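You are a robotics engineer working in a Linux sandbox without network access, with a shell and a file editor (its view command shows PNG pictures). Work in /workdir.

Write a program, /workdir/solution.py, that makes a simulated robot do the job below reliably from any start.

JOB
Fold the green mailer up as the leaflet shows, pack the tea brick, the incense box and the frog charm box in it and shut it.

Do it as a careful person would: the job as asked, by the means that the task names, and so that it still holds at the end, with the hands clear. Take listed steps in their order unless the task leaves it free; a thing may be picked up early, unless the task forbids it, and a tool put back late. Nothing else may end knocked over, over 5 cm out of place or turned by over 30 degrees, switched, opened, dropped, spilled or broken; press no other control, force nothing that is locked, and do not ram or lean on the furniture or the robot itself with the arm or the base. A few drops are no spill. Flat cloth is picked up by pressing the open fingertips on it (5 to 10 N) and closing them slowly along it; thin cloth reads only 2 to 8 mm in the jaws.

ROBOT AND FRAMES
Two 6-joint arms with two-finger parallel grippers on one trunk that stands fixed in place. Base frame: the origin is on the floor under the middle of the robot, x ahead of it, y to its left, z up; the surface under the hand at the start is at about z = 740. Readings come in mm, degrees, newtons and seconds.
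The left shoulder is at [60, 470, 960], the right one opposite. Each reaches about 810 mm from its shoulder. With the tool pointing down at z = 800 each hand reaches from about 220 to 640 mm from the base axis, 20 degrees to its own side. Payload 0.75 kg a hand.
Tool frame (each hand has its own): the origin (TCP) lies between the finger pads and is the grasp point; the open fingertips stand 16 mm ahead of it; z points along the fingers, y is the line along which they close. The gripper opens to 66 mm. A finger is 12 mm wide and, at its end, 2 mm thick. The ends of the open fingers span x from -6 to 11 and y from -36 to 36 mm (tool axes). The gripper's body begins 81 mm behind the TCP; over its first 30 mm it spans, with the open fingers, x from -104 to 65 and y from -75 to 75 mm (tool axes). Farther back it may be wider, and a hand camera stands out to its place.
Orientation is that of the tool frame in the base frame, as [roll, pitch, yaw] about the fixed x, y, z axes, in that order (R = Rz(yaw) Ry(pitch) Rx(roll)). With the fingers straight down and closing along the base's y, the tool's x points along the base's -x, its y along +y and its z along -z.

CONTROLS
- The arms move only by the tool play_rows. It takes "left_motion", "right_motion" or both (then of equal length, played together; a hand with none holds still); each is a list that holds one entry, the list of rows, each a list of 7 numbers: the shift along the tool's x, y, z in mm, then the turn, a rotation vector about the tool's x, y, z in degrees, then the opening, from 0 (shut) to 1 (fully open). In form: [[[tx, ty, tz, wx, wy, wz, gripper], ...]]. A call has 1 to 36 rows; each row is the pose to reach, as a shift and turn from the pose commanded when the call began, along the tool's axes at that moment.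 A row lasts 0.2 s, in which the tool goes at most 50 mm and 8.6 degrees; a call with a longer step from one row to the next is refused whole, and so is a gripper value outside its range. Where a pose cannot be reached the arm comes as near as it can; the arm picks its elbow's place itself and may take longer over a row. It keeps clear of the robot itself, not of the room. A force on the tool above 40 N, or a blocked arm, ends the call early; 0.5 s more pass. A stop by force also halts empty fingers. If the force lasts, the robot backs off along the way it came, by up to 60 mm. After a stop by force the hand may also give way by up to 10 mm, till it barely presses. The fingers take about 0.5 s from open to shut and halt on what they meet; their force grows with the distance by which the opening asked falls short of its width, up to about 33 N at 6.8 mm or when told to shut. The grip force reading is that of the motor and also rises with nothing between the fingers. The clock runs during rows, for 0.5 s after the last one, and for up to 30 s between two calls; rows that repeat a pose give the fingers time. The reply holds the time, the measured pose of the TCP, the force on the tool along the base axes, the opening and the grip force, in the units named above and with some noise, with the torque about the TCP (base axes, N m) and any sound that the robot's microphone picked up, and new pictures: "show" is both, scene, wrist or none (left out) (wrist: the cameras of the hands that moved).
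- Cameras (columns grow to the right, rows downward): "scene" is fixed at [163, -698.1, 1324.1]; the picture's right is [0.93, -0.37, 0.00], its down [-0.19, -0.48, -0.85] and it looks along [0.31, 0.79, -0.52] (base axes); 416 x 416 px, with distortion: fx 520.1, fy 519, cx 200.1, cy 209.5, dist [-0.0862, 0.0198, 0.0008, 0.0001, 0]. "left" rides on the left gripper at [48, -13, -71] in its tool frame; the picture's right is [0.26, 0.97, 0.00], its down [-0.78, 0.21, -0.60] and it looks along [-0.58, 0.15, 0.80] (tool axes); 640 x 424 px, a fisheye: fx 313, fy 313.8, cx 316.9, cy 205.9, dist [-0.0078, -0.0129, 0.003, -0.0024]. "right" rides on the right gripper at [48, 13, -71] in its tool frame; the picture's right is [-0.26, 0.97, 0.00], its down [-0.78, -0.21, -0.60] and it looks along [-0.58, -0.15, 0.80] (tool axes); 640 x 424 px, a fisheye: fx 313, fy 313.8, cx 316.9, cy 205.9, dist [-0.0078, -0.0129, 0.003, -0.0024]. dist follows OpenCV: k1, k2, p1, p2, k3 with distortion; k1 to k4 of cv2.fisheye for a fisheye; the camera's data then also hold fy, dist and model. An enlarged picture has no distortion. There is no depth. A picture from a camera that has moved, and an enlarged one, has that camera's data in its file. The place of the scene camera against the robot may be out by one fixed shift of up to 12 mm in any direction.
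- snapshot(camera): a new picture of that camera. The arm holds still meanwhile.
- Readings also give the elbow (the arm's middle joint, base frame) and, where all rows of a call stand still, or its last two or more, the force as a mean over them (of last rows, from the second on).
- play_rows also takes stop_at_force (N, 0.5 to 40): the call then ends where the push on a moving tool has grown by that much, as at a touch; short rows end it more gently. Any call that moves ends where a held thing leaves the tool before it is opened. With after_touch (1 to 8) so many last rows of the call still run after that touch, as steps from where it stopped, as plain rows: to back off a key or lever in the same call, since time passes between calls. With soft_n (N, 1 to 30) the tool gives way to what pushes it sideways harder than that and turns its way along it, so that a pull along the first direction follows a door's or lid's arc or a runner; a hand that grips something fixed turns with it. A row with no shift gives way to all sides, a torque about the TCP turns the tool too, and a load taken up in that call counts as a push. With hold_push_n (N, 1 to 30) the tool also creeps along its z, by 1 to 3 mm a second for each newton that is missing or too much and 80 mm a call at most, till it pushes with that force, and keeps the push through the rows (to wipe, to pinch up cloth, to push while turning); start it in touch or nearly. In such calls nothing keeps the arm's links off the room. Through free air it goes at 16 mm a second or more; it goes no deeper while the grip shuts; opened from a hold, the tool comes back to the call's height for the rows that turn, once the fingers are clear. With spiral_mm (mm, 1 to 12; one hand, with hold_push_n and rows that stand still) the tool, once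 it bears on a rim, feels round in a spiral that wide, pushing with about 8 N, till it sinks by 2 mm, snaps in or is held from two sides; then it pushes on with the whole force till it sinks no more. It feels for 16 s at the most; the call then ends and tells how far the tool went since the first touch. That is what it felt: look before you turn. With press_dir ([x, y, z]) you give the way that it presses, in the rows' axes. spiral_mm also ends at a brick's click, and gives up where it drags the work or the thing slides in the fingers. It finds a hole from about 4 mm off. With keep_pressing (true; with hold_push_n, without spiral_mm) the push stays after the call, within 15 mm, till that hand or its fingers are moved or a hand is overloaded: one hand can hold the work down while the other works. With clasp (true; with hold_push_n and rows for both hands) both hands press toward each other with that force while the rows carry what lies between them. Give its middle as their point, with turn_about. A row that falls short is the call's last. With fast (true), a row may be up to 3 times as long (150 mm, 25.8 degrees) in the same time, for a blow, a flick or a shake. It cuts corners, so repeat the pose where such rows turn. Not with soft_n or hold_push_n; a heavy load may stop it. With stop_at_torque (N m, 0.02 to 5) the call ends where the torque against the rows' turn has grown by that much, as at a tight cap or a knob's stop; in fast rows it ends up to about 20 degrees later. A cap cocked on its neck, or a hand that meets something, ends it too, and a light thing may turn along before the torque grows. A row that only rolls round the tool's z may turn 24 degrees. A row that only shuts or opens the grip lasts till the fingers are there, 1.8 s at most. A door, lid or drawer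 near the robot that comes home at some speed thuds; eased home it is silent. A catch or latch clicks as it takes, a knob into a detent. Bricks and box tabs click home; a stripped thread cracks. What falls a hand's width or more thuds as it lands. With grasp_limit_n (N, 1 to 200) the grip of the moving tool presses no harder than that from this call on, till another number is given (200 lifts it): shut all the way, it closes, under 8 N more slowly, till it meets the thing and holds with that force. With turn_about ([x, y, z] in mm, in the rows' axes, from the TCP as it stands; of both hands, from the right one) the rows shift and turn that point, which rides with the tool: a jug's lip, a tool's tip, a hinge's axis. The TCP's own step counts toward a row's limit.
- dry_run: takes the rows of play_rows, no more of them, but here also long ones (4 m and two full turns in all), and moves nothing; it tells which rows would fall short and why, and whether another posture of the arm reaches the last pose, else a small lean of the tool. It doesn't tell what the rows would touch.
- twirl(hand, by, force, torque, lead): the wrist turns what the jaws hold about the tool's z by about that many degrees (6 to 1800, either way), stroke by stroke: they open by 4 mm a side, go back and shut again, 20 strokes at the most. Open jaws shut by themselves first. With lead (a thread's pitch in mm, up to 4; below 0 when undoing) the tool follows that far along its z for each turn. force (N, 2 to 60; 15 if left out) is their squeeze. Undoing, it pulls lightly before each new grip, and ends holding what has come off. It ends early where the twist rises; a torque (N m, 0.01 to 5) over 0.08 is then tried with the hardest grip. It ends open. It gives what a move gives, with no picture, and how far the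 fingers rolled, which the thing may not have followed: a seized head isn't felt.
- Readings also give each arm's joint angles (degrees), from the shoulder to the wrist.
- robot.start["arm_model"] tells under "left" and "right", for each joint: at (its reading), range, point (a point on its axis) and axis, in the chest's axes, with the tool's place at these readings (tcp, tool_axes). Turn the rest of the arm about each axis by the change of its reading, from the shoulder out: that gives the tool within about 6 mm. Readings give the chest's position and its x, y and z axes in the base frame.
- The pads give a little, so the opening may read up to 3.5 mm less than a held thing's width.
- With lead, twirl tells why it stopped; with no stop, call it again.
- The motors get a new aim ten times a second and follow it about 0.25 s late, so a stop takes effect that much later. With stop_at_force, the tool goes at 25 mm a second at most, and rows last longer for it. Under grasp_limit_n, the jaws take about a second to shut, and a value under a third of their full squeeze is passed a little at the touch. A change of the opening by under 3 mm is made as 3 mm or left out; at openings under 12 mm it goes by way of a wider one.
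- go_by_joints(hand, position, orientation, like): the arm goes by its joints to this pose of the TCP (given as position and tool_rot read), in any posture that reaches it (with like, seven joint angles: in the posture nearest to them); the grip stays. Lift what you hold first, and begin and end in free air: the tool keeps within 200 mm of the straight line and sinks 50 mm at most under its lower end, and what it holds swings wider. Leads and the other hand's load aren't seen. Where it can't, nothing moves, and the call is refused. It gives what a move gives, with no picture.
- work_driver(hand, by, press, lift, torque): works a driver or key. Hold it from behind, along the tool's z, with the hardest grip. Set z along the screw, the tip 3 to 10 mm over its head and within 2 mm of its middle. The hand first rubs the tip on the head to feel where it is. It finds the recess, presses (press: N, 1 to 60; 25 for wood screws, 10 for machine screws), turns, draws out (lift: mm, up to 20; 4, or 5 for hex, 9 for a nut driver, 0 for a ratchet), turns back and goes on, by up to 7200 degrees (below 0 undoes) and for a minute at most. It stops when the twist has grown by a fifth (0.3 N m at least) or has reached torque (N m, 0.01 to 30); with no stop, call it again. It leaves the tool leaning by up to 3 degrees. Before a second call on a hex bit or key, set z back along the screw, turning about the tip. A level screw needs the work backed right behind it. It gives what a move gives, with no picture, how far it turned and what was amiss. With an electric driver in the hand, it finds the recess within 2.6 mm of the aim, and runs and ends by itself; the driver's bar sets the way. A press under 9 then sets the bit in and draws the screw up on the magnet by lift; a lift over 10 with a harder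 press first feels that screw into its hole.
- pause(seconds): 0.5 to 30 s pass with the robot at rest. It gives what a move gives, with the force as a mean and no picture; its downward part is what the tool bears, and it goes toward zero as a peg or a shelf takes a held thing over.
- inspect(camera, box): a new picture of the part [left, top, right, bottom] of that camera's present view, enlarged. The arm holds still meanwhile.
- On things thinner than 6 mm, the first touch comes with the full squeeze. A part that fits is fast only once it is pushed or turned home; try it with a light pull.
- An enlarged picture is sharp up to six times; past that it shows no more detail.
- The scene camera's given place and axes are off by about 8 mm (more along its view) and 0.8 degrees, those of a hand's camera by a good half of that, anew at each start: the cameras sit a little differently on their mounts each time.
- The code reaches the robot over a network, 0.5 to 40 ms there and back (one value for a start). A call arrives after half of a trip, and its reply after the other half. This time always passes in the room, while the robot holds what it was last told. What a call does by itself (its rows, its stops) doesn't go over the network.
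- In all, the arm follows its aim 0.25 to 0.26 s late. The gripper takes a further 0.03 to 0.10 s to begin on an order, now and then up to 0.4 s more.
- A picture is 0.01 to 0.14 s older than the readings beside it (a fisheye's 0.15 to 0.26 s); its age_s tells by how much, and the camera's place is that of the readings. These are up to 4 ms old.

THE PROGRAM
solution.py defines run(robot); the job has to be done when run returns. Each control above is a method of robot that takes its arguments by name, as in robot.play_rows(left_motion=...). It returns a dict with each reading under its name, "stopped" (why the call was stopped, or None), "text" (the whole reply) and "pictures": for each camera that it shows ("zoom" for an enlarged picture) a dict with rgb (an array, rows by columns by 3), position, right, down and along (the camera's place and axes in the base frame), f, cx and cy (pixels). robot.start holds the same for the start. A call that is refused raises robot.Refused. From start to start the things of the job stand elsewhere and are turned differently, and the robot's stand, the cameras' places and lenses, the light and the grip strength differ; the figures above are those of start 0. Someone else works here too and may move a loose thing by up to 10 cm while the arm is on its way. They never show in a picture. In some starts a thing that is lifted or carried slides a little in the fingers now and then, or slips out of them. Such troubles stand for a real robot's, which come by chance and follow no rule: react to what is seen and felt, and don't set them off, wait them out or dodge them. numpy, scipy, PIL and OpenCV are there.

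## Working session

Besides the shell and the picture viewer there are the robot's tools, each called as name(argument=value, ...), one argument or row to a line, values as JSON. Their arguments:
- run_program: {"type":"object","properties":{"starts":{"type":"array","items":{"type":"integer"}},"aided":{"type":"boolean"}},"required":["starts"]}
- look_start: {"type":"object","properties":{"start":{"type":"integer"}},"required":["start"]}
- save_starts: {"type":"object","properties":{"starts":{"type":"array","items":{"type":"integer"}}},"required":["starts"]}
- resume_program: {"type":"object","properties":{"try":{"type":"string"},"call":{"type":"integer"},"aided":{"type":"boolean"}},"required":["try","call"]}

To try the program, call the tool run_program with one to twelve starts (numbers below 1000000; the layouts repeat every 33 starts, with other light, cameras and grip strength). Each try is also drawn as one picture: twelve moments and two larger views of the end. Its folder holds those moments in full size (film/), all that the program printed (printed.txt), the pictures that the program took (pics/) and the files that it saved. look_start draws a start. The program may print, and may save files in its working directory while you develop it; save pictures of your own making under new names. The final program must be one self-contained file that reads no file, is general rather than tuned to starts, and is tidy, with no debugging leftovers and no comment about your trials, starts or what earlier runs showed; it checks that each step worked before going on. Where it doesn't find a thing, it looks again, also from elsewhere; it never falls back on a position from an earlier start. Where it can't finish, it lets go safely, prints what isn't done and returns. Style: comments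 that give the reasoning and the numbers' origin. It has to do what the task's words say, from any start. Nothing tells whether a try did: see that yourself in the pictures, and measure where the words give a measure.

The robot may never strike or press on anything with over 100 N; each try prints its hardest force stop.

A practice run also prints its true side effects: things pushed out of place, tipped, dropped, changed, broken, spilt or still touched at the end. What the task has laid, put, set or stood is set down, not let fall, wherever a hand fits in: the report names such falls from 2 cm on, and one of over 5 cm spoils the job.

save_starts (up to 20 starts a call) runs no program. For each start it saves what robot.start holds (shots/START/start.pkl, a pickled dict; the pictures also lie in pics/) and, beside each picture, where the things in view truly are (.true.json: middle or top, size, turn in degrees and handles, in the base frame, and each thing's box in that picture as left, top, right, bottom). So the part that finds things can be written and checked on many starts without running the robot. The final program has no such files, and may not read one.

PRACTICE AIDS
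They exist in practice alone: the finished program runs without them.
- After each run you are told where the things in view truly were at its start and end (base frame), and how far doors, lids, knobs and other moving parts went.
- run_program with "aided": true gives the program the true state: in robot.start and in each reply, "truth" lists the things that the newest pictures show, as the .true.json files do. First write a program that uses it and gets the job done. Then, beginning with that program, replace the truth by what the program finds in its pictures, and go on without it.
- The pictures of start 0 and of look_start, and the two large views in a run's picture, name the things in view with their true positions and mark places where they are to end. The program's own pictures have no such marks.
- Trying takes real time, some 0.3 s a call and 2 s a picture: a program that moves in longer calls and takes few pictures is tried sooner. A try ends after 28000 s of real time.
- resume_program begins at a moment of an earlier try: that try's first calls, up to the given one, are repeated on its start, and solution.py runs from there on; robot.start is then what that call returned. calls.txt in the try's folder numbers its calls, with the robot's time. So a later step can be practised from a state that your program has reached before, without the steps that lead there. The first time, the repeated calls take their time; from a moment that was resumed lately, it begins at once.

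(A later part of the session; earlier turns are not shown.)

```bash
cd /workdir; cmp solution.py dev/solution_128.py && echo same; sed -n 53,114p src/j_plan.py; sed -n 100,290p src/g_fold.py
```

```text
same
    def place_blank(self, x, y, yaw):
        """Brings the mailer to a place and makes that its station. A near miss is put up with in the end."""
        side, self.station = self.side, None
        move = self.tow if min(self.fold(('front ear', 1)), self.fold(('front ear', -1))) > 70 else self.slide
        try:
            self.achieve('sliding the mailer into place',
                         (lambda _: move(x, y, yaw), lambda: self.astray(x, y, yaw) < 1), tries=5)
        except Trouble:
            if self.astray(x, y, yaw) > 4:
                raise
        finally:
            self.station = x, y, yaw
            self.face(side)

    def astray(self, x, y, yaw):
        """How far the mailer is from a place, in units of what one slide may miss by: 8 mm or 3 degrees."""
        return max(norm(self.mailer.origin - (x, y, TABLE)) / 8, abs(wrap(self.mailer.yaw - yaw)) / 3)

    def keep_in_place(self, limit):
        """The strokes leave the arms little to spare, so a mailer that has strayed is brought back."""
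        if self.station and self.astray(*self.station) > limit:
            self.place_blank(*self.station)

    def make_room(self):
        """The blank is laid aslant, so that both its ends are in reach, and what lies in the way is set aside. If there
        is no place for that yet, there is one once the blank has moved."""
        def bother(slant):
            needed = self.needed_room(slant)
            return abs(wrap(slant[2] - self.mailer.yaw)) / 25 + sum(
                1 if self.free_places(item, needed) else 4 for item in self.items if self.is_in_the_way(item, needed))
        slant = min(SLANT_PLACES, key=bother)
        for _ in range(2):
            needed = self.needed_room(slant)
            for item in self.items:
                self.achieve(f'setting the {item.name} aside', (lambda _: self.set_aside(item, needed), lambda: not (
                    self.is_in_the_way(item, needed) and self.free_places(item, needed))), tries=7, on_items=True)
            if self.astray(*slant) < 1:
                break
            self.place_blank(*slant)
            self.find_items()
        self.station = slant

    def raise_walls(self):
        """A crease keeps only half of its bend, so each wall is bent nearly flat onto the base."""
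        near = -self.lid_side()
        self.face(near)
        self.achieve('lifting the front wall', (lambda n: self.scoop(FRONT_FLAP, 50, [(22, 35)], 12 + 1.5 * n),
                                                self.bent_by(12, 'front')), tries=6)
        self.mark('front1')
        self.face(-near)
        on_lid, on_side = [(160, -10), (150, -10), (140, -10), (140, -45), (126, -10)], [(0, -145), (0, -152)]
        self.achieve('raising the back wall',
                     (lambda n: self.scoop(TUCK_FLAP, 50, on_lid, 10 + 3 * n), self.bent_by(12, 'tuck')),
                     (lambda _: self.lift_by(TUCK_FLAP, 'back', 0, 120, [on_lid, on_side], -12),
                      self.bent_by(40, 'back')),
                     (lambda _: self.raise_back(), self.bent_by(74, 'back')))
        self.mark('back')
        self.place_blank(*SQUARE_PLACE)
        self.mark('square')
        self.achieve('raising the front wall', (lambda _: self.raise_front(), self.bent_by(74, 'front')))

    def fold_ears(self):
    def bear_down(self, arm, down, force):
        """Comes down through three poses, the last part slowly, and presses."""
        self.approach(arm, down)
        self.go(arm, down[1], speed=10)
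        self.go(arm, down[2], speed=2)
        self.press(arm, force)

    def check_hold(self, *pictures):
        """A hand that takes hold drags the mailer a little; more than that means that it has missed."""
        was = self.mailer
        self.locate(*pictures)
        shift, spin = norm(self.mailer.origin - was.origin), abs(wrap(self.mailer.yaw - was.yaw))
        if not self.other.push.any() or shift > 15 or spin > 8:
            raise Trouble('the mailer is not where it was')

    def pin(self, points, stroke, shapes=(), force=24, stay=False):
        """The other hand pins the mailer to the table, at one of the points where it is clear of the own hand's
        stroke and of the shapes that the card will take. Returns whether there was such a place."""
        card = np.vstack([self.standing(), *(self.shaped(shape).cloud() for shape in shapes)])
        spot = self.mailer.origin + self.frame @ vec(*points[0], CARD)
        card = card[(card[:, 2] > TABLE + 8) & (np.linalg.norm(card - spot, axis=1) > 14)]
        hand, held = self.sweep(self.own, stroke), self.aim(self.other)
        if held.push.any() and any(norm(held.at - (*point, CARD)) < 12 for point in points):
            if hand_distance(*self.to_base(held), 0, card) > 6 and hand_distance(*self.to_base(held), 0, hand) > 22:
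                return True
        for pose in self.free_poses(self.other, points, hand, card)[:40]:
            for arm in self.arms.values():
                if arm.push.any():
                    self.let_go(arm)
            if not stay:
                self.stand_back(self.own)
            down = [pose.moved(-height * pose.axes[:, 2]) for height in (50, 12, 0)]
            if self.is_free(self.other, down[:2], 1):
                self.report('pin', pose.at, pose.axes[:, 2], hand_distance(*self.to_base(pose), 0, card))
                self.bear_down(self.other, down, force)
                if not stay:
                    self.check_hold()
                return True
        return False

    def prepare(self, strokes, points, shapes=(), without=PANELS, force=24, pinned=None):
        """Takes the best of the own hand's strokes for which the other can pin the mailer (during its first `pinned`
        parts, or all), and goes to its start. Returns its parts."""
        for parts in self.ranked(self.own, strokes, without)[:5]:
            if self.pin(points, sum(parts[:pinned], []), shapes, force):
                self.approach(self.own, sum(parts, []))
                return parts
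        raise Trouble('no place to hold the mailer')

    def sliding_poses(self, side):
        """Poses in which a hand can press on its side of the mailer, each with its merit."""
        if self.fold('back') < 5:
            places, heading, per_lean = [(along, 115) for along in (0, 40, 85, 170)], -self.mailer.yaw, .1
        else:
            rise = np.cumsum([0] + [self.fold((name, side)) for name, _ in SIDE_CREASES])
            spots = (175, 3), (148, 1), (125, 1), (50, 0), (10, 0)  # y, and how many creases have to be flat for it
            places = [(0, out) for out, creases in spots if rise[creases] < 5]
            heading, per_lean = 0, 0
        options = itertools.product(places, range(0, 360, 30), (0, 12, 24), (0, -12))
        return [((out - along) / 100 + per_lean * lean,
                 Pose((along, out * side, CARD + 1), rz(heading) @ upright(look, ahead, lean * side)))
                for (along, out), look, lean, ahead in options]

    def slide(self, x, y, yaw):
        """Both hands press on the mailer and slide it to a new place. They turn with it unless it is flat."""
        self.hands_off()
        self.face(1)
        step, spin = self.frame.T @ (vec(x, y, TABLE) - self.mailer.origin), wrap(yaw - self.mailer.yaw)
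        shares = np.r_[0, steps(0, 1, 1 / max(norm(step) / 8, abs(spin) / 2.5, 1))]
        twist, strokes = spin * (self.fold('back') >= 5), []
        for arm in (self.own, self.other):
            options, cloud = [], self.obstacles(arm)
            for merit, pose in self.sliding_poses(arm.sign):
                stroke = [Pose(rz(spin * k) @ pose.at + step * k, rz(twist * k) @ pose.axes) for k in shares]
                moments = [self.to_base(stroke[k]) for k in (0, len(stroke) // 2, -1)]
                room = min(28, *(max(map(arm.ease, arm.postures(*at)), default=0) for at in moments))
                if room > 15:
                    # The blank may overhang the table's near edge, so it is pressed only where it is sure to lie.
                    room = min(room, hand_distance(*moments[0], 0, cloud[cloud[:, 2] > TABLE + 8]) + 12,
                               *(min(deck_distance(hand_points(*at, 0)), at[0][0] - TABLE_EDGE + 5) for at in moments))
                if room > 15:
                    options.append((room + merit, stroke))
            for _, stroke in sorted(options, key=lambda option: -option[0]):
                path = [stroke[0].moved(10 * UP - 50 * stroke[0].axes[:, 2]), *stroke]
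                if self.rehearse(arm, path)[0] > 15 and self.is_free(arm, [path[0], path[1].moved(8 * UP)], 3):
                    break
            else:
                raise Trouble('the mailer lies out of reach')
            self.report('slide', stroke[0].at, stroke[0].axes[:, 2])
            strokes.append(stroke)
            self.approach(arm, path)
        self.go_both(*([s[0].moved(9 * UP)] for s in strokes), speed=10)
        self.go_both(*([s[0].moved(-2 * UP), s[0].moved(push=-13 * UP)] for s in strokes), speed=2)
        # The table's friction would hold the soft arms back: it is fed forward.
        self.go_both(*([b.moved(push=arm.push + 5 * (b.at - a.at) / max(norm(b.at - a.at), 1))
                        for a, b in zip(s, s[1:])] for s, arm in zip(strokes, self.arms.values())))
        self.peek('slid')
        self.go_both(*([end.moved(push=-6 * UP), end, end, end.moved(-60 * end.axes[:, 2])] for *_, end in strokes),
                     speed=8)
        self.expect({'x': x, 'y': y, 'yaw': yaw})

    def tow(self, x, y, yaw):
        """Once the ears are out of the way, one hand leads the mailer by its front wall: it slides under 1 N."""
        self.hands_off()
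        self.face(-1 if 1 in self.locked else 1)
        self.hold_front(np.zeros((0, 3)), force=1)
        step, spin = self.frame.T @ (vec(x, y, TABLE) - self.mailer.origin), self.side * wrap(yaw - self.mailer.yaw)
        self.go(self.other, self.aim(self.other).turned(NONE, spin * UP).moved(step), speed=6, spin=2)
        self.peek('towed')
        self.expect({'x': x, 'y': y, 'yaw': yaw})
        self.let_go(self.other)

    # -- Raising panels that lie flat

    def rim(self, flap, angle, height=0.):
        """The flap's edge, on its outer face, with the creases bent by `angle` in all."""
        return self.spot(flap.panel, vec(*flap.edge, height), dict.fromkeys(flap.creases, angle / len(flap.creases)))

    def scoop(self, flap, top, hold, preload):
        """Lifts a flap that lies flat. One finger is set on the table beside its cut edge, and the jaws press it
        against that edge with a limited force, so that friction carries the edge up."""
        arm, way, first = self.own, flap.way, max(self.fold(*flap.creases), 0)

        def rise(angle):
            return self.rim(flap, angle, CARD / 2) - self.rim(flap, first, CARD / 2)

        def push(angle):
            return min((angle - first) / 4, preload / 5) * flap.along(angle + 90) - preload * flap.along(.6 * angle)

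        beside = self.rim(flap, first) * (1, 1, 0) + 7 * way
        path = [60 * UP, NONE, rise(top / 2), rise(top), rise(top) + 40 * UP]
        stroke, = self.prepare({stance: [[finger_at(beside + step, flap.tool(stance, 10), -way) for step in path]]
                                for stance in STANCES}, hold)
        self.go(arm, stroke[1].moved(12 * UP), speed=10)
        self.go(arm, stroke[1].moved(-UP), speed=2)
        self.press(arm, 8)
        # The leaning jaw climbs as it closes, and would slip off the top of the edge: it is kept pressed down.
        holder, start = self.aim(self.other), self.aim(arm).moved(grip=0)
        touch = min(3, .4 * preload)
        self.go(arm, *[start.moved(push=-10 * UP - touch * way * k) for k in (0, 0, 0, .5, 1, 1, 1)],
                grasp_limit_n=touch)
        if arm.gap < 30:
            raise Trouble('the finger missed the edge')
        start = start.moved(-(66 - arm.gap) / 2 * sin(10) * UP)
        # The table holds the blank with only a quarter of the holder's force, so the holder pushes back.
        self.go(self.other, holder.moved(push=holder.push + .6 * preload * way))
        self.go(arm, *[start.moved(push=-10 * UP - preload * way * k) for k in (.5, .75, 1, 1)],
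                grasp_limit_n=.5 * preload)
        self.peek('loaded')
        lever = norm(rise(first + 60))
        angles = first + np.cumsum(np.minimum(np.arange(60) / 2, 4)) * 57.3 / lever  # a gentle start, then 4 mm a row
        self.go(arm, *(start.moved(rise(a), push=push(a)) for a in [*angles[angles < top], top]))
        self.peek('up')
        self.go_both([self.aim(arm).moved(push=NONE, grip=1)] * 3, [holder])
        self.go(arm, stroke[-1], speed=10, grasp_limit_n=200)
        self.expect(dict.fromkeys(flap.creases, set_after(top) / len(flap.creases)))

    def behind(self, flap, look, angle, lean, depth, grip):
        """A finger behind the flap, its tip `depth` past the edge. Till the flap leans away from the finger, its
        edge bears on the finger's face: the pad, or with the jaws shut the flank, which tapers by 25 degrees."""
        face = 90 - lean + (0 if grip else 25)
        tip = self.rim(flap, angle) - depth * flap.along(max(face, angle))
        tip[2] = max(tip[2], 6)
        return finger_at(tip, flap.tool(look, lean), -flap.way, grip)

    def cam(self, flap, stance, angles, leans, depth, grip):
        """Poses that take a raised flap through the angles by its edge. `leans` pairs angles with the hand's lean."""
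        poses = [self.behind(flap, stance, a, np.interp(a, *leans), depth, grip) for a in angles]
        start = poses[0].moved(11 * flap.way)
        return [start.moved(50 * UP + 14 * flap.way), start, *poses]

    def arc(self, flap, stance, keys, grip=0):
        """Poses of a fingertip on a flap's outer face, through keys of distance from the crease, angle and lean."""
        crease = PANELS[flap.creases[0]][2]
        hinge = vec(*flap.edge, CARD / 2) * (1 - np.abs(flap.way)) + crease * flap.way
        keys = np.array(keys, float)
        keys = [keys[0]] + [a + k * (b - a) for a, b in zip(keys, keys[1:])
                            for k in steps(0, 1, 5 / max(abs(b - a)[1], 5))]
        return [finger_at(hinge + radius * flap.along(angle) + 2.5 * flap.along(angle - 90), flap.tool(stance, lean),
                          -flap.way, grip) for radius, angle, lean in keys]

    def push_over(self, flap, hold, stances, stroke_for, forces=()):
        """Bends a wall over with the stroke, in the stance that suits it best, pressing it down before the way back."""
        there, back = self.prepare({stance: stroke_for(stance) for stance in stances}, hold,
                                   [dict.fromkeys(flap.creases, a) for a in steps(0, 165 if forces else 90, 15)])
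        self.go(self.own, *there, speed=12)
        self.peek('there')
        for force in forces:
            self.go(self.own, *[there[-1].moved(push=-k * force * UP) for k in (.8, 1, 1)])
            self.peek(force)
        self.go(self.own, *back, speed=12)
```

```bash
cd /workdir; sed -n 60,180p runs/132_start379/calls.txt | awk '{printf "%s %s %s; ", $1,$2,substr($4,1,4)}'; echo; cat src/z_dev.py
```

```text
60 170.8 play; 61 170.9 snap; 62 177.6 play; 63 177.6 snap; 64 182.2 play; 65 186.4 play; 66 186.4 snap; 67 190.8 play; 68 197.3 play; 69 197.3 snap; 70 198.9 play; 71 199.0 snap; 72 201.1 play; 73 201.1 snap; 74 203.2 play; 75 206.9 play; 76 211.1 play; 77 213.1 play; 78 215.4 play; 79 217.2 play; 80 220.7 play; 81 220.8 snap; 82 227.2 play; 83 227.3 snap; 84 227.3 snap; 85 232.5 play; 86 236.3 play; 87 238.7 play; 88 241.4 play; 89 246.0 play; 90 249.3 play; 91 253.5 play; 92 256.5 play; 93 256.5 snap; 94 256.6 snap; 95 262.2 play; 96 265.2 play; 97 267.5 play; 98 270.1 play; 99 271.9 play; 100 275.2 play; 101 279.4 play; 102 282.3 play; 103 282.4 snap; 104 282.4 snap; 105 287.6 play; 106 287.6 snap; 107 292.2 play; 108 296.4 play; 109 296.4 snap; 110 300.9 play; 111 301.0 snap; 112 301.1 snap; 113 306.1 play; 114 308.0 play; 115 310.4 play; 116 311.9 play; 117 313.3 play; 118 313.3 snap; 119 321.2 play; 120 323.4 play; 121 325.9 play; 122 327.0 play; 123 327.8 go_b; 124 328.6 go_b; 125 330.0 play; 126 332.2 play; 127 334.3 play; 128 335.7 play; 129 337.8 play; 130 342.0 play; 131 349.6 play; 132 349.6 snap; 133 349.7 snap; 134 355.1 play; 135 357.1 play; 136 359.4 play; 137 361.0 play; 138 362.3 play; 139 362.4 snap; 140 370.2 play; 141 372.4 play; 142 374.9 play; 143 376.1 play; 144 376.9 go_b; 145 377.8 go_b; 146 379.1 play; 147 381.3 play; 148 383.4 play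; 149 384.8 play; 150 386.9 play; 151 391.3 play; 152 398.9 play; 153 398.9 snap; 154 399.0 snap; 155 403.8 play; 156 406.9 play; 157 409.3 play; 158 411.8 play; 159 413.4 play; 160 416.8 play; 161 420.9 play; 162 424.0 play; 163 424.1 snap; 164 424.1 snap; 165 429.4 play; 166 431.4 play; 167 433.7 play; 168 435.3 play; 169 436.6 play; 170 436.7 snap; 171 444.5 play; 172 446.7 play; 173 449.3 play; 174 450.4 play; 175 451.1 go_b; 176 452.0 go_b; 177 453.4 play; 178 455.5 play; 179 457.7 play; 180 459.0 play; 


import pickle, time, traceback
from PIL import Image
np.set_printoptions(precision=1, suppress=True, linewidth=200)
TRUE={'front wall':'front','back wall':'back','lid':'lid','tuck flap':'tuck'}
for _w,_s in(('left',1),('right',-1)):
    for _a,_b in(('front ear','front ear'),('back ear','back ear'),('lid wing','wing'),('outer wall','side'),('wall top','top'),('inner wall','inner')): TRUE[f'{_w} {_a}']=(_b,_s)
ZOOM=()
def short(k): return k if isinstance(k,str) else ''.join(w[0] for w in k[0].split()).upper()+'-+'[k[1]>0]
def fm(v,k=0): return ' '.join(f'%.{k}f'%x for x in v)
class Dev(Job):
    def __init__(s,robot):
        super().__init__(robot); s.log=[]; s.T={}; s.n=0; s.k=0; s.off=np.zeros(3); s.t=0
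        if 'STATE' in globals():
            st=min(map(pickle.loads,STATE),key=lambda st:sum(norm(a.q-st['arms'][k]['q'])+norm(a.shoulder-st['arms'][k]['shoulder'])+100*abs(st['rest'].get('t',0)-robot.start['time']) for k,a in s.arms.items()))
            for k,a in s.arms.items(): a.__dict__.update(st['arms'][k])
            s.__dict__.update(st['rest']); s.mailer=Mailer(*st['mailer']); s.face(s.side); s.stirred=True
            for i,v in zip(s.items,st.get('items',[])): i.at,i.yaw=v
            s.packed=[i for i in s.items if i.name in st.get('packed',[])]
        s.note(robot.start,'start')
    def say(s,*w):
        with open('trace.txt','a') as f: print(s.n,*[round(x,1) if isinstance(x,float) else x for x in w],file=f)
    def mark(s,name):
        m=s.mailer
        st={'arms':{k:a.__dict__ for k,a in s.arms.items()},'mailer':(m.x,m.y,m.yaw,m.folds),'rest':{k:v for k,v in s.__dict__.items() if k not in('robot','arms','own','other','mailer','log','items','earlier','packed')},'packed':[i.name for i in s.packed],'items':[(i.at,i.yaw) for i in s.items]}
        pickle.dump(st,open(f'state_{name}.pkl','wb')); open('marks.txt','a').write(f'{name} {s.n}\n'); s.say('== mark',name,'t',s.t)
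    def note(s,r,control):
        for t in r.get('truth') or []: s.T[t['name'].replace('green mailer ','')]=dict(t,n=s.n)
        m=s.mailer; s.t=r.get('time',s.t)
        s.log.append(dict(r,control=control,n=s.n,side=s.side,off=s.off,mailer=m and (m.x,m.y,m.yaw,dict(m.folds)),items=[(i.at,i.yaw) for i in s.items],arm={k:dict(q=a.q,goal=a.goal,gap=a.gap,errors=a.errors,grip=a.grip,sent=a.sent,push=a.push) for k,a in s.arms.items()}))
    def call(s,control,**kw):
        try: r=super().call(control,**kw)
        except s.robot.Refused as e: s.n+=1; s.say('! refused',control,str(e)[:200]); raise
        s.n+=1; s.note(r,control)
        odd=[l for l in r['text'].split('\n') if not l.startswith(('left_','right_','chest','time')) and 'joints allow' not in l and 'stops so far' not in l and l.strip()]
        if odd and control=='play_rows': s.say('!',str(odd)[:250])
        return r
    def true_place(s):
        t=s.T['green mailer']; A=[(0,0)]; B=[t['centre'][:2]]
        for n,xy in(('front wall',(-50.5,0)),('back wall',(50.5,0)),('left outer wall',(0,88.3)),('right outer wall',(0,-88.3))):
            if n in s.T and s.T[n]['n']==t['n']: A.append(xy); B.append(s.T[n]['pivot'][:2])
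        A=np.array(A,float);B=np.array(B,float)
        return least_squares(lambda x:np.r_[(A@rz(x[2])[:2,:2].T+x[:2]-B).ravel(),wrap(x[2]-t['yaw']-90)],[*B[0],wrap(t['yaw']+90)]).x
    def true_folds(s,age=99999): return {k:s.T[n]['now'] for n,k in TRUE.items() if n in s.T and s.T[n]['n']>=s.n-age}
    def tie(s):
        if not s.T: return
        p=s.true_place(); m=s.mailer; d=m.yaw-p[2]; s.off=np.r_[vec(m.x,m.y)-rz(d)[:2,:2]@p[:2],d]; s.say('tie',p,s.off)
    def truth(s):
        p=s.true_place(); xy=rz(s.off[2])[:2,:2]@p[:2]+s.off[:2]; return Mailer(*xy,p[2]+s.off[2],{**s.mailer.folds,**s.true_folds(2)})
    def report_look(s,guesses,misfit,n,extra):
        m=s.mailer; s.log[-1]['look']=dict(watch={k:(a.watch_error,a.other_green) for k,a in s.arms.items()},n=n,extra=extra,guesses=[(g.x,g.y,g.yaw,g.folds) for g in guesses],est=(m.x,m.y,m.yaw,m.folds),creases=list(s.creases),misfit=misfit)
        g=guesses[0]; new=[f'{short(k)}={m.folds[k]:.0f}' for k in CREASES if any(abs(x.folds[k]-m.folds[k])>4 for x in guesses)]
        if not s.T: return s.say('look',n,extra,'mis',misfit,'m',fm((m.x,m.y,m.yaw),1),*new)
        t=s.truth(); s.log[-1]['look']['true']=(t.x,t.y,t.yaw,t.folds); d=vec(m.x-t.x,m.y-t.y,m.yaw-t.yaw)
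        bad=[f'{short(k)}={t.folds[k]:.0f}{m.folds[k]-t.folds[k]:+.0f}' for k in s.creases if abs(m.folds[k]-t.folds[k])>(18 if k[0] in('top','inner') or t.folds[k]<0 else 7)]
        s.say('LOOK' if bad or misfit>80 or np.abs(d).max()>3.5 else 'look',n,extra,'mis',misfit,'d',fm(d,1),*new,*(['WRONG']+bad if bad else []))
    def report_item(s,item,worth,at,yaw,least):
        t=s.T.get(item.name); w=['item',item.name[:3],'w %.2f'%worth,'ok' if worth>least else 'no',fm(at[:2]),'%.0f'%yaw]
        if t: w+=['d',fm(at[:2]-rz(s.off[2])[:2,:2]@t['centre'][:2]-s.off[:2],1),'%.0f'%wrap(yaw-t['yaw']-s.off[2])]
        if worth>least or least<.5 or item.at is not None and norm(at-item.at)<130: s.say(*w)
    def peek(s,tag=''):
        if not s.T: return
        if tag in ZOOM: s.zoom(s.own,None)
        t=s.T['green mailer']; F=s.frame.T; a=s.own; o=s.other; p=s.true_place()
        s.say('  ',tag,'at',fm(s.where(a).at),'miss',fm(s.where(a).at-s.aim(a).at,1),'F',fm(F@a.force),'gap',a.gap,'| oF',fm(F@o.force),'| m',fm((*p,t['tilt']),1),s.changes())
    def zoom(s,a,point,half=60):
        tcp,R=a.pose(a.q); p=s.mailer.origin+s.frame@(s.where(a).at if point is None else point)
        cam=dict(position=tcp+R@vec(48,-13*a.sign,-71),right=R@vec(.26*a.sign,.97,0),down=R@vec(-.78,.21*a.sign,-.6),along=R@vec(-.58,.15*a.sign,.8),f=313,cx=317,cy=206,model='fisheye',dist=[0,0,0,0])
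        u,v=np.clip(project(cam,p)[0],(half,half),(640-half,424-half)); s.call('inspect',camera=a.name,box=[int(u-half),int(v-half),int(u+half),int(v+half)])
    def peek_arm(s,a,tag):
        if not s.T: return
        p=s.true_place()
        its=[f"{i.name[:3]} {fm(rz(-p[2])@(vec(*t['centre'])-vec(*p[:2],TABLE)))} {wrap(2*(t['yaw']-p[2]))/2:.0f}/{t['tilt']}" for i in s.items for t in[s.T[i.name]] if t['n']==s.n]
        s.say('  ',tag,'at',fm(s.where(a).at),'miss',fm(s.where(a).at-s.aim(a).at,1),'F',fm(s.frame.T@a.force),'gap',a.gap,'| m',fm(p,1),*its)
    def changes(s):
        seen=s.__dict__.setdefault('seen',{}); new={k:v for k,v in s.true_folds().items() if abs(v-seen.get(k,0))>1.5}; seen.update(new)
        return ' '.join(f'{short(k)}={v:.0f}' for k,v in new.items())
    def report(s,*w): s.say('    ',*w)
    def report_stage(s,what,stage,tried):
        m=s.mailer; s.say('#',what,s.side,'stage',stage,tried,'m',fm((m.x,m.y,m.yaw)),s.changes())
    def report_trouble(s,e): s.say('TROUBLE',repr(e)[:200],[f'{f.name}:{f.lineno}' for f in traceback.extract_tb(e.__traceback__)][1:7])
    def save(s):
        pickle.dump(s.log,open('log.pkl','wb'))
def run(robot):
    b=Dev(robot)
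    try: trial(b); print('END',b.n,b.t)
    except Exception as e:
        b.report_trouble(e); print('FAIL',b.n,repr(e)[:200]); b.save(); b.recover()
    finally: b.save()
```

```bash
cd /workdir/src; cat t1.py; cat > td.py <<'E'
def trial(b):
    b.survey(); b.tie(); b.mark('survey')
    for a in b.arms.values(): b.say('errors',a.name,a.errors,'watch',a.watch_error)
    b.find_items(); b.make_room(); b.mark('room')
    b.face(-b.lid_side())
    b.achieve('lifting the front wall', (lambda n: b.scoop(FRONT_FLAP, 50, [(22, 35)], 12 + 1.5 * n), b.bent_by(12, 'front')), tries=1)
E
./mk.sh td.py; grep -n "^def fit_arms" -B60 -A62 d_see.py
```

```text
def trial(b):
    b.survey(); b.tie(); b.find_items()
    b.mark('cal')
    for step in(b.make_room,b.raise_walls,b.fold_ears,b.make_sides,b.pack,b.close_lid):
        step(); b.mark(step.__name__)
159-        return cv2.dilate(cv2.morphologyEx(green, cv2.MORPH_OPEN, np.ones((3, 3))), np.ones((11, 11))) > 0
160-
161-    def matches(self, span):
162-        """Pairs points of the model's edges with the nearest edge in the picture, within `span` pixels across it.
163-        Gives panels, points on the flat blank, the pixels found and the edges' normals."""
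164-        at = self.pixels(EDGE_PANELS, EDGE_POINTS)
165-        across = (self.pixels(EDGE_PANELS, EDGE_POINTS + EDGE_WAYS) - at)[:, ::-1] * (1, -1)
166-        across /= np.linalg.norm(across, axis=1)[:, None] + 1e-9
167-        faces = [EDGE_POINTS + side * CARD / 2 * UP for side in (1, -1)]
168-        outlines = [self.pixels(EDGE_PANELS, face) for face in faces]
169-        mask, walk, found = self.drawn([at, *outlines], 1), np.arange(-span - 3, span + 3.1, .5), []
170-
171-        def add(chosen, flat, pixels, normals, strength_along):
172-            if len(chosen):
173-                strength = strength_along(pixels[chosen, None] + normals[chosen, None] * walk[:, None])
174-                a, b, c = strength[:, :-2], strength[:, 1:-1], strength[:, 2:]
175-                peaks = (b > a) & (b >= c) & (b > 1) & (b > .4 * strength.max(1)[:, None])
176-                where = walk[7:-7] + .25 * (a - c) / np.minimum(a + c - 2 * b, -1e-9)
177-                nearest = where[np.arange(len(chosen)), np.where(peaks, np.abs(where), 1e9).argmin(1)]
178-                chosen, nearest = chosen[peaks.any(1)], nearest[peaks.any(1)]
179-                on_edge = pixels[chosen] + normals[chosen] * nearest[:, None]
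180-                found.append((EDGE_PANELS[chosen], flat[chosen], on_edge, normals[chosen]))
181-
182-        def step(line):
183-            """From card, green or brown, up to something paler that is not green."""
184-            green, bright, brown = (sample(self.picture[layer], line, 0) for layer in ('green', 'bright', 'line'))
185-            fits = ((green[:, :-12] > .25) | (brown[:, 3:-9] > .02)) & (green[:, 12:] < .15) & (bright[:, 12:] > .3)
186-            return fits * (bright[:, 8:-4] - bright[:, 4:-8]) / .06
187-
188-        for (face, outline), way in itertools.product(zip(faces, outlines), (across, -across)):
189-            around = sample(mask, outline[:, None] + way[:, None] * vec(-2, 1.6, 4, 7)[:, None])
190-            add(np.flatnonzero((around[:, 0] > .5) & (np.abs(around[:, 1:]).max(1) < .25)), face, outline, way, step)
191-        add(self.cut_edges(), EDGE_POINTS, at, across,
192-            lambda line: sample(self.picture['line'], line, 0)[:, 6:-6] / .015)
193-        if not found:
194-            return np.zeros(0, int), np.zeros((0, 3)), np.zeros((0, 2)), np.zeros((0, 2))
195-        return [np.concatenate(parts) for parts in zip(*found)]
196-
197-    def misses(self, matches):
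198-        panels, flat, found, normals = matches
199-        return ((self.pixels(panels, flat) - found) * normals).sum(1)
200-
201-
202-def robust_fit(misses, first, span):
203-    return least_squares(misses, first, loss='soft_l1' if span > 8 else 'cauchy', f_scale=max(.7, span / 6))
204-
205-
206-def fit_camera(picture, mailer, spans):
207-    """The shift and turn of the camera that lay the model on the blank, or None if nothing does."""
208-    change = np.zeros(6)
209-    for span in spans:
210-        matches = Sight(shifted(picture, change), mailer).matches(span)
211-        if len(matches[0]) < 80:
212-            return None
213-        fit = robust_fit(lambda c: np.r_[Sight(shifted(picture, c), mailer).misses(matches), c[:3] / 30, c[3:] / 8],
214-                         change, span)
215-        change = fit.x
216-    return change if np.median(np.abs(fit.fun)) < .4 else None
217-
218-
219:def fit_arms(views, mailer):
220-    """Finds the arms' errors and the blank's place from views (arm, joints, picture); returns the place and how
221-    many views of the worse arm agree with it."""
222-    arms = list({arm.name: arm for arm, _, _ in views}.values())
223-    # How large each error may be: the wrist sags most, and the foot is tied loosely since only the gap between
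224-    # the two arms matters.
225-    spread = np.tile([.5, .5, .5, 1.5, 3, .5, 8, 3, 2, 3, 3, 3, .5, .5, .5], len(arms))
226-    for spans in ((40, 25, 15, 8, 5, 3), (20, 10, 5, 3, 3)):
227-        changes = [fit_camera(arm.camera(picture, q), mailer, spans) for arm, q, picture in views]
228-        fitted = [(arm, q, picture, shifted(arm.camera(picture, q), change))
229-                  for (arm, q, picture), change in zip(views, changes) if change is not None]
230-
231-        def misses(values):
232-            errors = dict(zip(arms, values[3:].reshape(-1, 15)))
233-            spin, origin = rz(values[2] - mailer.yaw), vec(*values[:2], TABLE)
234-            found = []
235-            for arm, q, picture, seen in fitted:
236-                camera = arm.camera(picture, q, errors[arm])
237-                found += [camera['position'] - origin - spin @ (seen['position'] - mailer.origin),
238-                          120 * sum(np.cross(spin @ seen[k], camera[k]) for k in ('right', 'down', 'along'))]
239-            return np.r_[np.ravel(found), values[3:] / spread]
240-
241-        first = np.r_[mailer.x, mailer.y, mailer.yaw, np.ravel([arm.errors for arm in arms])]
242-        fit = least_squares(misses, first, loss='soft_l1')
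243-        for arm, errors in zip(arms, fit.x[3:].reshape(-1, 15)):
244-            arm.errors = errors
245-        mailer = Mailer(*fit.x[:3])
246-    agree = np.abs(fit.fun[:6 * len(fitted)]).reshape(-1, 6).max(1) < 4
247-    return mailer, min(sum(ok and view[0] is arm for ok, view in zip(agree, fitted)) for arm in arms)
248-
249-
250-def search_mailer(mailer, ranges, merit):
251-    """The mailer of most merit, found by changing one thing at a time: each crease through its range, alone or with
252-    the next one bent back by as much, and then the place."""
253-    def tried(best, changes):
254-        options = [best[1].changed(change) for change in changes]
255-        return max([best, *((merit(option), option) for option in options)], key=lambda option: option[0])
256-
257-    best = merit(mailer), mailer
258-    for _ in range(3):
259-        before = best[0]
260-        for name, (low, high) in ranges.items():
261-            folds, angles = best[1].folds, np.arange(low, high, 5.)
262-            best = tried(best, [{name: a} for a in angles] + [
263-                {name: a, other: np.clip(folds[other] + folds[name] - a, *ranges[other])}
264-                for a in angles for other in FURTHER_CREASES.get(name, ()) if other in ranges])
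265-        for step in (24, 12, 6, 3):
266-            was = None
267-            while was is not best:
268-                was, best = best, tried(best, ({key: best[1].value(key) + way * step * unit} for way in (1, -1)
269-                                               for key, unit in (('x', 1), ('y', 1), ('yaw', .4))))
270-        if best[0] < before + 100:
271-            break
272-    return best[1]
273-
274-
275-def fit_mailer(pictures, mailer, spreads):
276-    """Lays the mailer's edges on those in the pictures. Each crease is held to its angle by its spread, and each
277-    camera to its place by what the calibration leaves: some 0.7 mm and 0.15 degrees."""
278-    spreads = {'x': 10, 'y': 10, 'yaw': 4, **spreads}
279-    first = np.r_[[mailer.value(key) for key in spreads], np.zeros(6 * len(pictures))]
280-    weights = 3 / np.r_[list(spreads.values()), np.tile([.7] * 3 + [.15] * 3, len(pictures))]
281-
```

run_program(
  starts=[379],
  aided=true,
)

```text
start 379: the program ran to its end; ended at 322 s after 124 calls; force stops 1, the hardest at 42 N; side effects: none; picture: runs/133_start379/film.png
truly, at the start (base frame, mm): green mailer middle [330.0, -129.0, 741.0], turned -86.0 degrees; tea brick middle [437.0, 205.0, 748.0], turned -101.0 degrees; green mailer inside top [334.0, -129.0, 743.0], turned -86.0 degrees; incense box middle [341.0, -417.0, 748.0], turned -5.0 degrees; frog charm box middle [468.0, -385.0, 748.0], turned -30.0 degrees; green mailer left wall top middle [318.0, 29.0, 741.0], turned to -0.0 degrees (shut 90.0, open 0.0); green mailer left outer wall middle [321.0, -8.0, 741.0], turned to -0.0 degrees (shut 90.0, open 0.0); green mailer left inner wall middle [315.0, 65.0, 741.0], turned to -0.0 degrees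 (shut 90.0, open 0.0); green mailer left back ear middle [404.0, -16.0, 741.0], turned to 0.0 degrees (shut 90.0, open 0.0); green mailer left front ear middle [240.0, -29.0, 741.0], turned to -0.0 degrees (shut 90.0, open 0.0); green mailer left lid wing middle [488.0, -15.0, 741.0], turned to 0.0 degrees (shut 90.0, open 0.0); green mailer back wall middle [414.0, -123.0, 741.0], turned to -0.0 degrees (shut 90.0, open 0.0); green mailer right inner wall middle [345.0, -323.0, 741.0], turned to -0.0 degrees (shut 90.0, open 0.0); green mailer right wall top middle [342.0, -288.0, 741.0], turned to -0.0 degrees (shut 90.0, open 0.0); green mailer front wall middle [247.0, -136.0, 741.0], turned to 0.0 degrees (shut 90.0, open 0.0); green mailer lid middle [496.0, -116.0, 741.0], turned to -0.0 degrees (shut 90.0, open 0.0)
truly, at the end (base frame, mm): green mailer middle [352.0, -13.0, 742.0], turned -46.0 degrees; tea brick middle [291.0, 287.0, 748.0], turned -90.0 degrees; green mailer inside top [355.0, -10.0, 743.0], turned -46.0 degrees; incense box middle [341.0, -417.0, 748.0], turned -5.0 degrees; frog charm box middle [468.0, -385.0, 748.0], turned -30.0 degrees; green mailer right inner wall middle [486.0, -154.0, 742.0], turned to 0.3 degrees (shut 90.0, open 0.0); green mailer right front ear middle [366.0, -147.0, 742.0], turned to 0.0 degrees (shut 90.0, open 0.0); green mailer right wall top middle [461.0, -128.0, 742.0], turned to 0.5 degrees (shut 90.0, open 0.0); green mailer right outer wall middle [436.0, -101.0, 742.0], turned to -0.0 degrees (shut 90.0, open 0.0); green mailer left lid wing middle [402.0, 175.0, 742.0], turned to 0.0 degrees (shut 90.0, open 0.0); green mailer left back ear middle [338.0, 122.0, 742.0], turned to 0.0 degrees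 (shut 90.0, open 0.0); green mailer right back ear middle [485.0, -34.0, 742.0], turned to 0.0 degrees (shut 90.0, open 0.0); green mailer front wall middle [291.0, -71.0, 742.0], turned to -0.0 degrees (shut 90.0, open 0.0); green mailer lid middle [472.0, 102.0, 741.0], turned to 0.0 degrees (shut 90.0, open 0.0); green mailer tuck flap middle [529.0, 156.0, 742.0], turned to 0.0 degrees (shut 90.0, open 0.0); green mailer left wall top middle [242.0, 102.0, 742.0], turned to 0.3 degrees (shut 90.0, open 0.0)
truly, parts that move: green mailer left wall top turns from 90 (shut) to 0 (open) degrees: -0 at the start, -0 to 0.3 on the way, 0.3 at the end; green mailer left outer wall turns from 90 (shut) to 0 (open) degrees: -0 at the start, -0 to -0 on the way, -0 at the end; green mailer left inner wall turns from 90 (shut) to 0 (open) degrees: -0 at the start, -0 to 0.1 on the way, 0.1 at the end; green mailer left back ear turns from 90 (shut) to 0 (open) degrees: 0 at the start, 0 to 0 on the way, 0 at the end; green mailer left front ear turns from 90 (shut) to 0 (open) degrees: -0 at the start, -0 to -0 on the way, 0 at the end; green mailer left lid wing turns from 90 (shut) to 0 (open) degrees: 0 at the start, 0 to 0 on the way, 0 at the end; green mailer back wall turns from 90 (shut) to 0 (open) degrees: -0 at the start, -0 to -0 on the way, -0 at the end; green mailer right inner wall turns from 90 (shut) to 0 (open) degrees: -0 at the start, -0 to 0.3 on the way, 0.3 at the end
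A setback in lifting the front wall: a move was cut short: stopped in row 3 (right hand): the force on the tool passed its limit at 42 N (the readings are from after the stop); the commanded pose is now the measured one.
FAIL 124 Trouble('lifting the front wall')
```

```bash
cd /workdir; cp dev/solution_128.py solution.py; d=$(ls -d runs/*_start379 | tail -1); echo $d; cat $d/trace.txt | cut -c1-220
```

```text
runs/133_start379
48 tie [ 330.2 -129.     4.3] [ 3.3 -1.1  0.6]
48 == mark survey t 125.3
48 errors left [-1.4 -0.1  0.1  3.2  0.7  0.5  2.1  2.7  0.9 -2.3 -1.5 -1.4  0.2  0.1 -0.4] watch [-0.2  0.8 -1.2 -0.1  0.  -0. ]
48 errors right [-0.5  0.2 -0.8  2.9 -2.3 -0.2 -2.1 -2.7 -2.6 -5.8  3.6 -1.3 -0.  -0.5 -0.2] watch [ 0.2 -0.4  0.8  0.   0.1  0. ]
51 item tea w 0.80 ok 438 208 258 d -0.3 0.4 -2
54 item inc w 0.89 ok 348 -412 354 d -0.8 2.3 -1
54 item fro w 0.79 ok 474 -381 325 d -1.4 0.6 -6
55 # setting the tea brick aside 1 stage 0 [0] m 335 -127 5 
55      carry tea brick left 29.9 [290. 290. 740.]
57 item tea w 0.89 ok 440 209 260 d 1.2 0.9 0
59 item tea w 0.73 ok 444 259 260 d 1.2 -1.2 1
59      carry tea brick left 29.9 [290. 290. 740.]
61 item tea w 0.90 ok 444 261 259 d 0.7 0.8 -1
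61      carry tea brick left 29.9 [290. 290. 740.]
63 item tea w 0.90 ok 444 261 259 d 0.7 0.8 -1
65 item tea w 0.92 ok 444 261 259 d 1.2 0.8 -1
67    gripped at 143 381 6 miss 0.3 -0.1 0.8 F 1 -0 -1 gap 45.6 | m 330.4 -128.9 4.3 tea 141 376 9 75/0 inc -11 -288 8 -9/0 fro 118 -266 8 -34/0
68    carried at -8 422 28 miss 1.3 -0.6 -0.9 F 0 -0 -2 gap 45.6 | m 330.4 -128.9 4.3 tea -9 418 31 86/0 inc -11 -288 8 -9/0 fro 118 -266 8 -34/0
73 item tea w 0.91 ok 292 290 270 d 1.0 1.3 -1
73 # setting the tea brick aside 1 stage 1 [1] m 335 -127 5 
73 # setting the incense box aside 1 stage 1 [0] m 335 -127 5 
73 # setting the frog charm box aside 1 stage 1 [0] m 335 -127 5 
76 look 2 0 mis 0 d -0.1 0.0 -0.0
76 # sliding the mailer into place 1 stage 0 [0] m 335 -127 5 
76      slide [ 40. 115.   4.] [-0.  -0.2 -1. ]
77      slide [   0. -115.    4.] [ 0.   0.4 -0.9]
81    slid at -17 232 2 miss 1.1 1.0 -1.8 F 3 -2 13 gap 0.0 | oF -2 -7 8 | m 347.7 -26.9 37.5 0.0 
86 look 2 0 mis 0 d 0.3 0.6 -0.0
86 # sliding the mailer into place 1 stage 0 [1] m 351 -24 38 
86      slide [ 40. 115.   4.] [-0.1 -0.2 -1. ]
87      slide [   0. -115.    4.] [ 0.3  0.3 -0.9]
91    slid at 36 133 2 miss 0.7 0.6 -1.7 F 2 -3 12 gap 0.0 | oF -6 -4 10 | m 347.8 -13.1 43.2 0.0 
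96 look 2 0 mis 0 d 0.2 0.7 -0.1
96 # sliding the mailer into place 1 stage 1 [2] m 351 -10 44 
98 item tea w 0.79 ok 290 290 270 d -1.0 1.3 -1
101 item inc w 0.88 ok 348 -412 354 d -0.3 2.3 -1
101 item fro w 0.80 ok 474 -381 325 d -1.4 0.6 -6
102 # setting the tea brick aside 1 stage 1 [0] m 351 -10 44 
102 # setting the incense box aside 1 stage 1 [0] m 351 -10 44 
102 # setting the frog charm box aside 1 stage 1 [0] m 351 -10 44 
102 == mark room t 274.1
104 look 2 0 mis 0 d 0.2 0.8 -0.1
104 # lifting the front wall -1 stage 0 [0] m 351 -10 44 
104      choose (90, 0) 32.0
104      pin [22. 35.  3.] [-0.5  0.3 -0.8] 50.0
108      press [-1.  7. 21.]
109 look 1 0 mis 0 d 0.5 0.5 -0.2
113 ! ['stopped in row 3 (right hand): the force on the tool passed its limit at 42 N (the readings are from after the stop); the commanded pose is now the measured one']
115 TROUBLE Trouble('a move was cut short: stopped in row 3 (right hand): the force on the tool passed its limit at 42 N (the readings are from after the stop); the commanded pose is now the measured one') ['<lambda>:239
124 look 2 0 mis 0 d 0.1 0.9 -0.3
124 # lifting the front wall -1 stage 0 [1] m 355 -10 44 
124 TROUBLE Trouble('lifting the front wall') ['trial:2393', 'achieve:2065']
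```

```bash
cd /workdir; python3 - <<'E'
import pickle,numpy as np,sys,glob
sys.path.insert(0,'/workdir'); import solution as S
np.set_printoptions(precision=1,suppress=True,linewidth=200)
L=pickle.load(open('runs/133_start379/log.pkl','rb'))
st=pickle.load(open('shots/379/start.pkl','rb')); a=S.Arm(st,'right')
for e in L:
    if 109<=e['n']<=117:
        r=e['arm'][-1]; a.errors=r['errors']
        def low(q):
            t,R=a.pose(q); P=S.hand_points(t,R,r['grip']); return P[P[:,2].argmin()]
        t,R=a.pose(r['q']); P=S.hand_points(t,R,r['grip'])
        print(e['n'],e['control'],'F',e['right_wrist_force'],'T',e['right_ft_torque'],'low',low(r['q']),'goal',low(r['goal']),'q',r['q'],'deck %.0f'%S.deck_distance(P),'z',R[:,2]*10,'LF',e['left_wrist_force'])
print(a.chain(r['q'])[2])
E
grep -h "errors" runs/*/trace.txt | tail -5; ls runs/*/log.pkl | wc -l; ls runs/*/log.pkl | tail -40 | tr '\n' ' '
```

```text
48 errors left [-1.4 -0.1  0.1  3.2  0.7  0.5  2.1  2.7  0.9 -2.3 -1.5 -1.4  0.2  0.1 -0.4] watch [-0.2  0.8 -1.2 -0.1  0.  -0. ]
48 errors right [-0.5  0.2 -0.8  2.9 -2.3 -0.2 -2.1 -2.7 -2.6 -5.8  3.6 -1.3 -0.  -0.5 -0.2] watch [ 0.2 -0.4  0.8  0.   0.1  0. ]
147
runs/114_start64/log.pkl runs/115_start67/log.pkl runs/115_start69/log.pkl runs/115_start72/log.pkl runs/115_start73/log.pkl runs/115_start75/log.pkl runs/115_start77/log.pkl runs/115_start79/log.pkl runs/115_start81/log.pkl runs/115_start84/log.pkl runs/115_start86/log.pkl runs/116_start72/log.pkl runs/117_start77/log.pkl runs/118_start84/log.pkl runs/119_start114/log.pkl runs/119_start115/log.pkl runs/119_start88/log.pkl runs/119_start89/log.pkl runs/119_start90/log.pkl runs/119_start91/log.pkl runs/119_start92/log.pkl runs/119_start94/log.pkl runs/119_start96/log.pkl runs/119_start97/log.pkl runs/120_start91/log.pkl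 runs/121_start114/log.pkl runs/122_start100/log.pkl runs/122_start101/log.pkl runs/122_start102/log.pkl runs/122_start103/log.pkl runs/122_start104/log.pkl runs/122_start105/log.pkl runs/122_start106/log.pkl runs/122_start107/log.pkl runs/122_start108/log.pkl runs/122_start109/log.pkl runs/122_start98/log.pkl runs/122_start99/log.pkl runs/123_start103/log.pkl runs/133_start379/log.pkl Traceback (most recent call last):
  File "<stdin>", line 12, in <module>
KeyError: 'right_wrist_force'
```

```bash
cd /workdir; python3 - <<'E'
import pickle,numpy as np,sys,glob
sys.path.insert(0,'/workdir'); import solution as S
np.set_printoptions(precision=1,suppress=True,linewidth=200)
L=pickle.load(open('runs/133_start379/log.pkl','rb'))
st=pickle.load(open('shots/379/start.pkl','rb')); a=S.Arm(st,'right')
for e in L:
    if (109<=e['n']<=117 or 78<=e['n']<=81) and 'right_wrist_force' in e:
        r=e['arm'][-1]; a.errors=r['errors']
        def low(q):
            t,R=a.pose(q); P=S.hand_points(t,R,r['grip']); return P[P[:,2].argmin()]
        t,R=a.pose(r['q']); P=S.hand_points(t,R,r['grip'])
        print(e['n'],e['control'],'F',e['right_wrist_force'],'T',e['right_ft_torque'],'low',low(r['q']),'goal',low(r['goal']),'q',r['q'],'sent-q',(r['sent']-r['q']),'deck %.0f'%S.deck_distance(P),'z',R[:,2]*10)
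E
```

```text
78 play_rows F [2.9, 1.1, -0.6] T [-0.04, 0.16, 0.09] low [ 360.1 -253.6  784.3] goal [ 347.4 -263.2  799.1] q [ 23.2   8.  134.9  37.   41.  -10. ] sent-q [ 0.3 -6.9  5.7  0.9 -3.7 -0.1] deck 128 z [-0.6  4.1 -9.1]
79 play_rows F [-2.0, -1.2, 0.2] T [0.02, -0.02, -0.01] low [ 356.7 -234.8  735.6] goal [ 347.4 -242.8  752.4] q [ 26.2  16.5 134.1  46.1  34.1 -17.9] sent-q [ 0.6 -6.4  5.1  1.4 -3.5 -0.2] deck 124 z [-0.6  4.1 -9.1]
80 play_rows F [0.1, 0.3, 4.0] T [0.03, -0.11, -0.08] low [ 356.4 -235.2  723.6] goal [ 347.4 -242.8  743.4] q [ 26.2  18.5 134.1  48.8  32.7 -20.7] sent-q [ 0.6 -5.6  5.4  0.6 -3.2 -0. ] deck 124 z [-0.6  4.1 -9.1]
81 play_rows F [-1.0, -6.7, 8.5] T [-0.08, 0.04, 0.06] low [444.3 -84.9 726.4] goal [434.3 -90.7 743.4] q [37.9 36.4 92.6 27.3 45.4 16. ] sent-q [ 1.1 -5.1  6.8  0.6 -4.6 -0.1] deck 211 z [-0.5  4.  -9.2]
110 play_rows F [1.2, 2.0, -0.1] T [-0.09, 0.11, -0.04] low [ 298.9 -119.4  787.8] goal [ 290.9 -131.9  799.7] q [ 56.3  17.2 111.   -5.9  48.1 -75.7] sent-q [-0.1 -6.7  6.5 -0.2 -4.7  0.1] deck 60 z [ 0.9  0.7 -9.9]
111 play_rows F [0.0, 0.2, -0.2] T [-0.08, 0.05, 0.02] low [ 297.6 -121.2  738.2] goal [ 290.9 -131.9  751.7] q [ 56.4  22.9 112.7  -6.6  40.6 -74.9] sent-q [-0.1 -6.2  6.  -0.1 -4.3  0. ] deck 37 z [ 1.   0.8 -9.9]
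112 play_rows F [-1.7, -1.5, -1.3] T [0.09, -0.07, 0.05] low [ 297.  -121.6  723.8] goal [ 290.9 -131.9  738.7] q [ 56.5  24.8 112.7  -6.9  38.8 -74.4] sent-q [-0.2 -6.3  6.1  0.  -4.4 -0.3] deck 35 z [ 1.   0.7 -9.9]
113 play_rows F [1.0, 1.5, 7.5] T [-0.37, 0.3, 0.0] low [ 300.4 -116.7  723.8] goal [ 297.  -121.6  723.8] q [ 56.6  27.5 107.3  -6.6  44.9 -75. ] sent-q [-0.1 -3.   5.4 -0.2 -6.1  0.6] deck 42 z [  0.7   0.2 -10. ]
114 go_by_joints F [0.3, 1.2, 6.8] T [-0.34, 0.28, 0.02] low [ 300.3 -116.6  723.9] goal [ 297.  -121.6  723.8] q [ 56.6  27.5 107.3  -6.5  44.9 -75.1] sent-q [-0.1 -3.   5.3 -0.3 -6.1  0.7] deck 42 z [  0.7   0.2 -10. ]
115 go_by_joints F [-15.4, -22.1, 27.4] T [-0.73, 0.76, 0.16] low [ 304.4 -111.5  724.4] goal [ 300.3 -116.6  723.9] q [ 56.6  30.2 101.9  -6.6  50.8 -75.3] sent-q [ -0.1  -5.7  10.8  -0.2 -12.    0.9] deck 50 z [  0.4  -0.3 -10. ]
116 play_rows F [-15.3, -22.1, 26.3] T [-0.68, 0.81, 0.19] low [ 304.3 -111.6  724.4] goal [ 300.2 -116.7  723.9] q [ 56.7  30.3 101.7  -6.6  51.1 -75.6] sent-q [-0.1 -4.2  5.4 -0.  -6.2  0.5] deck 50 z [  0.4  -0.3 -10. ]
117 play_rows F [-15.7, -21.9, 26.0] T [-0.7, 0.84, 0.19] low [ 304.3 -111.5  724.4] goal [ 300.2 -116.7  723.9] q [ 56.7  30.3 101.6  -6.5  51.3 -75.7] sent-q [-0.1 -4.3  5.5 -0.  -6.3  0.6] deck 49 z [  0.4  -0.3 -10. ]
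```

```bash
cd /workdir; cat > dev/model.py <<'E'
import pickle,glob,numpy as np,sys
sys.path.insert(0,'/workdir')
import solution as S
from scipy.spatial.transform import Rotation
np.set_printoptions(precision=2,suppress=True,linewidth=200)
rows=[]
for f in glob.glob('shots/*/start.pkl'):
    s=pickle.load(open(f,'rb')); n=int(f.split('/')[1])
    for h in('left','right'):
        a=S.Arm(s,h); q=np.array(s[h+'_joint angles'])[a.REAL]
        rows.append((n,a.sign,q[1],a.kink,a.upper,a.fore,a.reach,*np.abs(a.shoulder),S.norm(a.chain(q)[0]-s[h+'_position']),*s['chest position']))
r=np.array(rows); print('n sign q1 kink upper fore reach shoulder miss chest'); print('min',r.min(0)); print('med',np.median(r,0)); print('max',r.max(0))
print(r[np.argsort(-r[:,10])[:6]])
E
python3 dev/model.py
```

```text
n sign q1 kink upper fore reach shoulder miss chest
min [  0.    -1.   -18.3   11.21 305.78 299.9  199.7   60.   470.   960.     0.1   -0.3   -0.2  959.8 ]
med [202.5    0.    16.35  11.23 305.86 299.99 199.72  60.   470.   960.     0.43   0.     0.   960.  ]
max [1145.      1.     57.2    25.38  305.91  300.1   199.82   60.    470.    960.     75.64    0.2     0.3   960.3 ]
[[224.    -1.   -18.3   25.38 305.83 300.02 199.81  60.   470.   960.    75.64  -0.1    0.2  959.8 ]
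 [379.    -1.   -17.2   23.23 305.88 299.95 199.71  60.   470.   960.    63.9    0.1    0.1  959.9 ]
 [412.    -1.   -15.5   19.83 305.86 299.95 199.71  60.   470.   960.    45.96  -0.1   -0.1  959.9 ]
 [478.    -1.   -15.5   19.8  305.86 299.98 199.81  60.   470.   960.    45.56   0.     0.3  959.8 ]
 [181.    -1.   -15.4   19.59 305.81 300.   199.81  60.   470.   960.    44.5    0.1    0.1  960.1 ]
 [158.    -1.   -12.7   14.22 305.8  299.95 199.71  60.   470.   960.    16.09  -0.     0.1  960.  ]]
```

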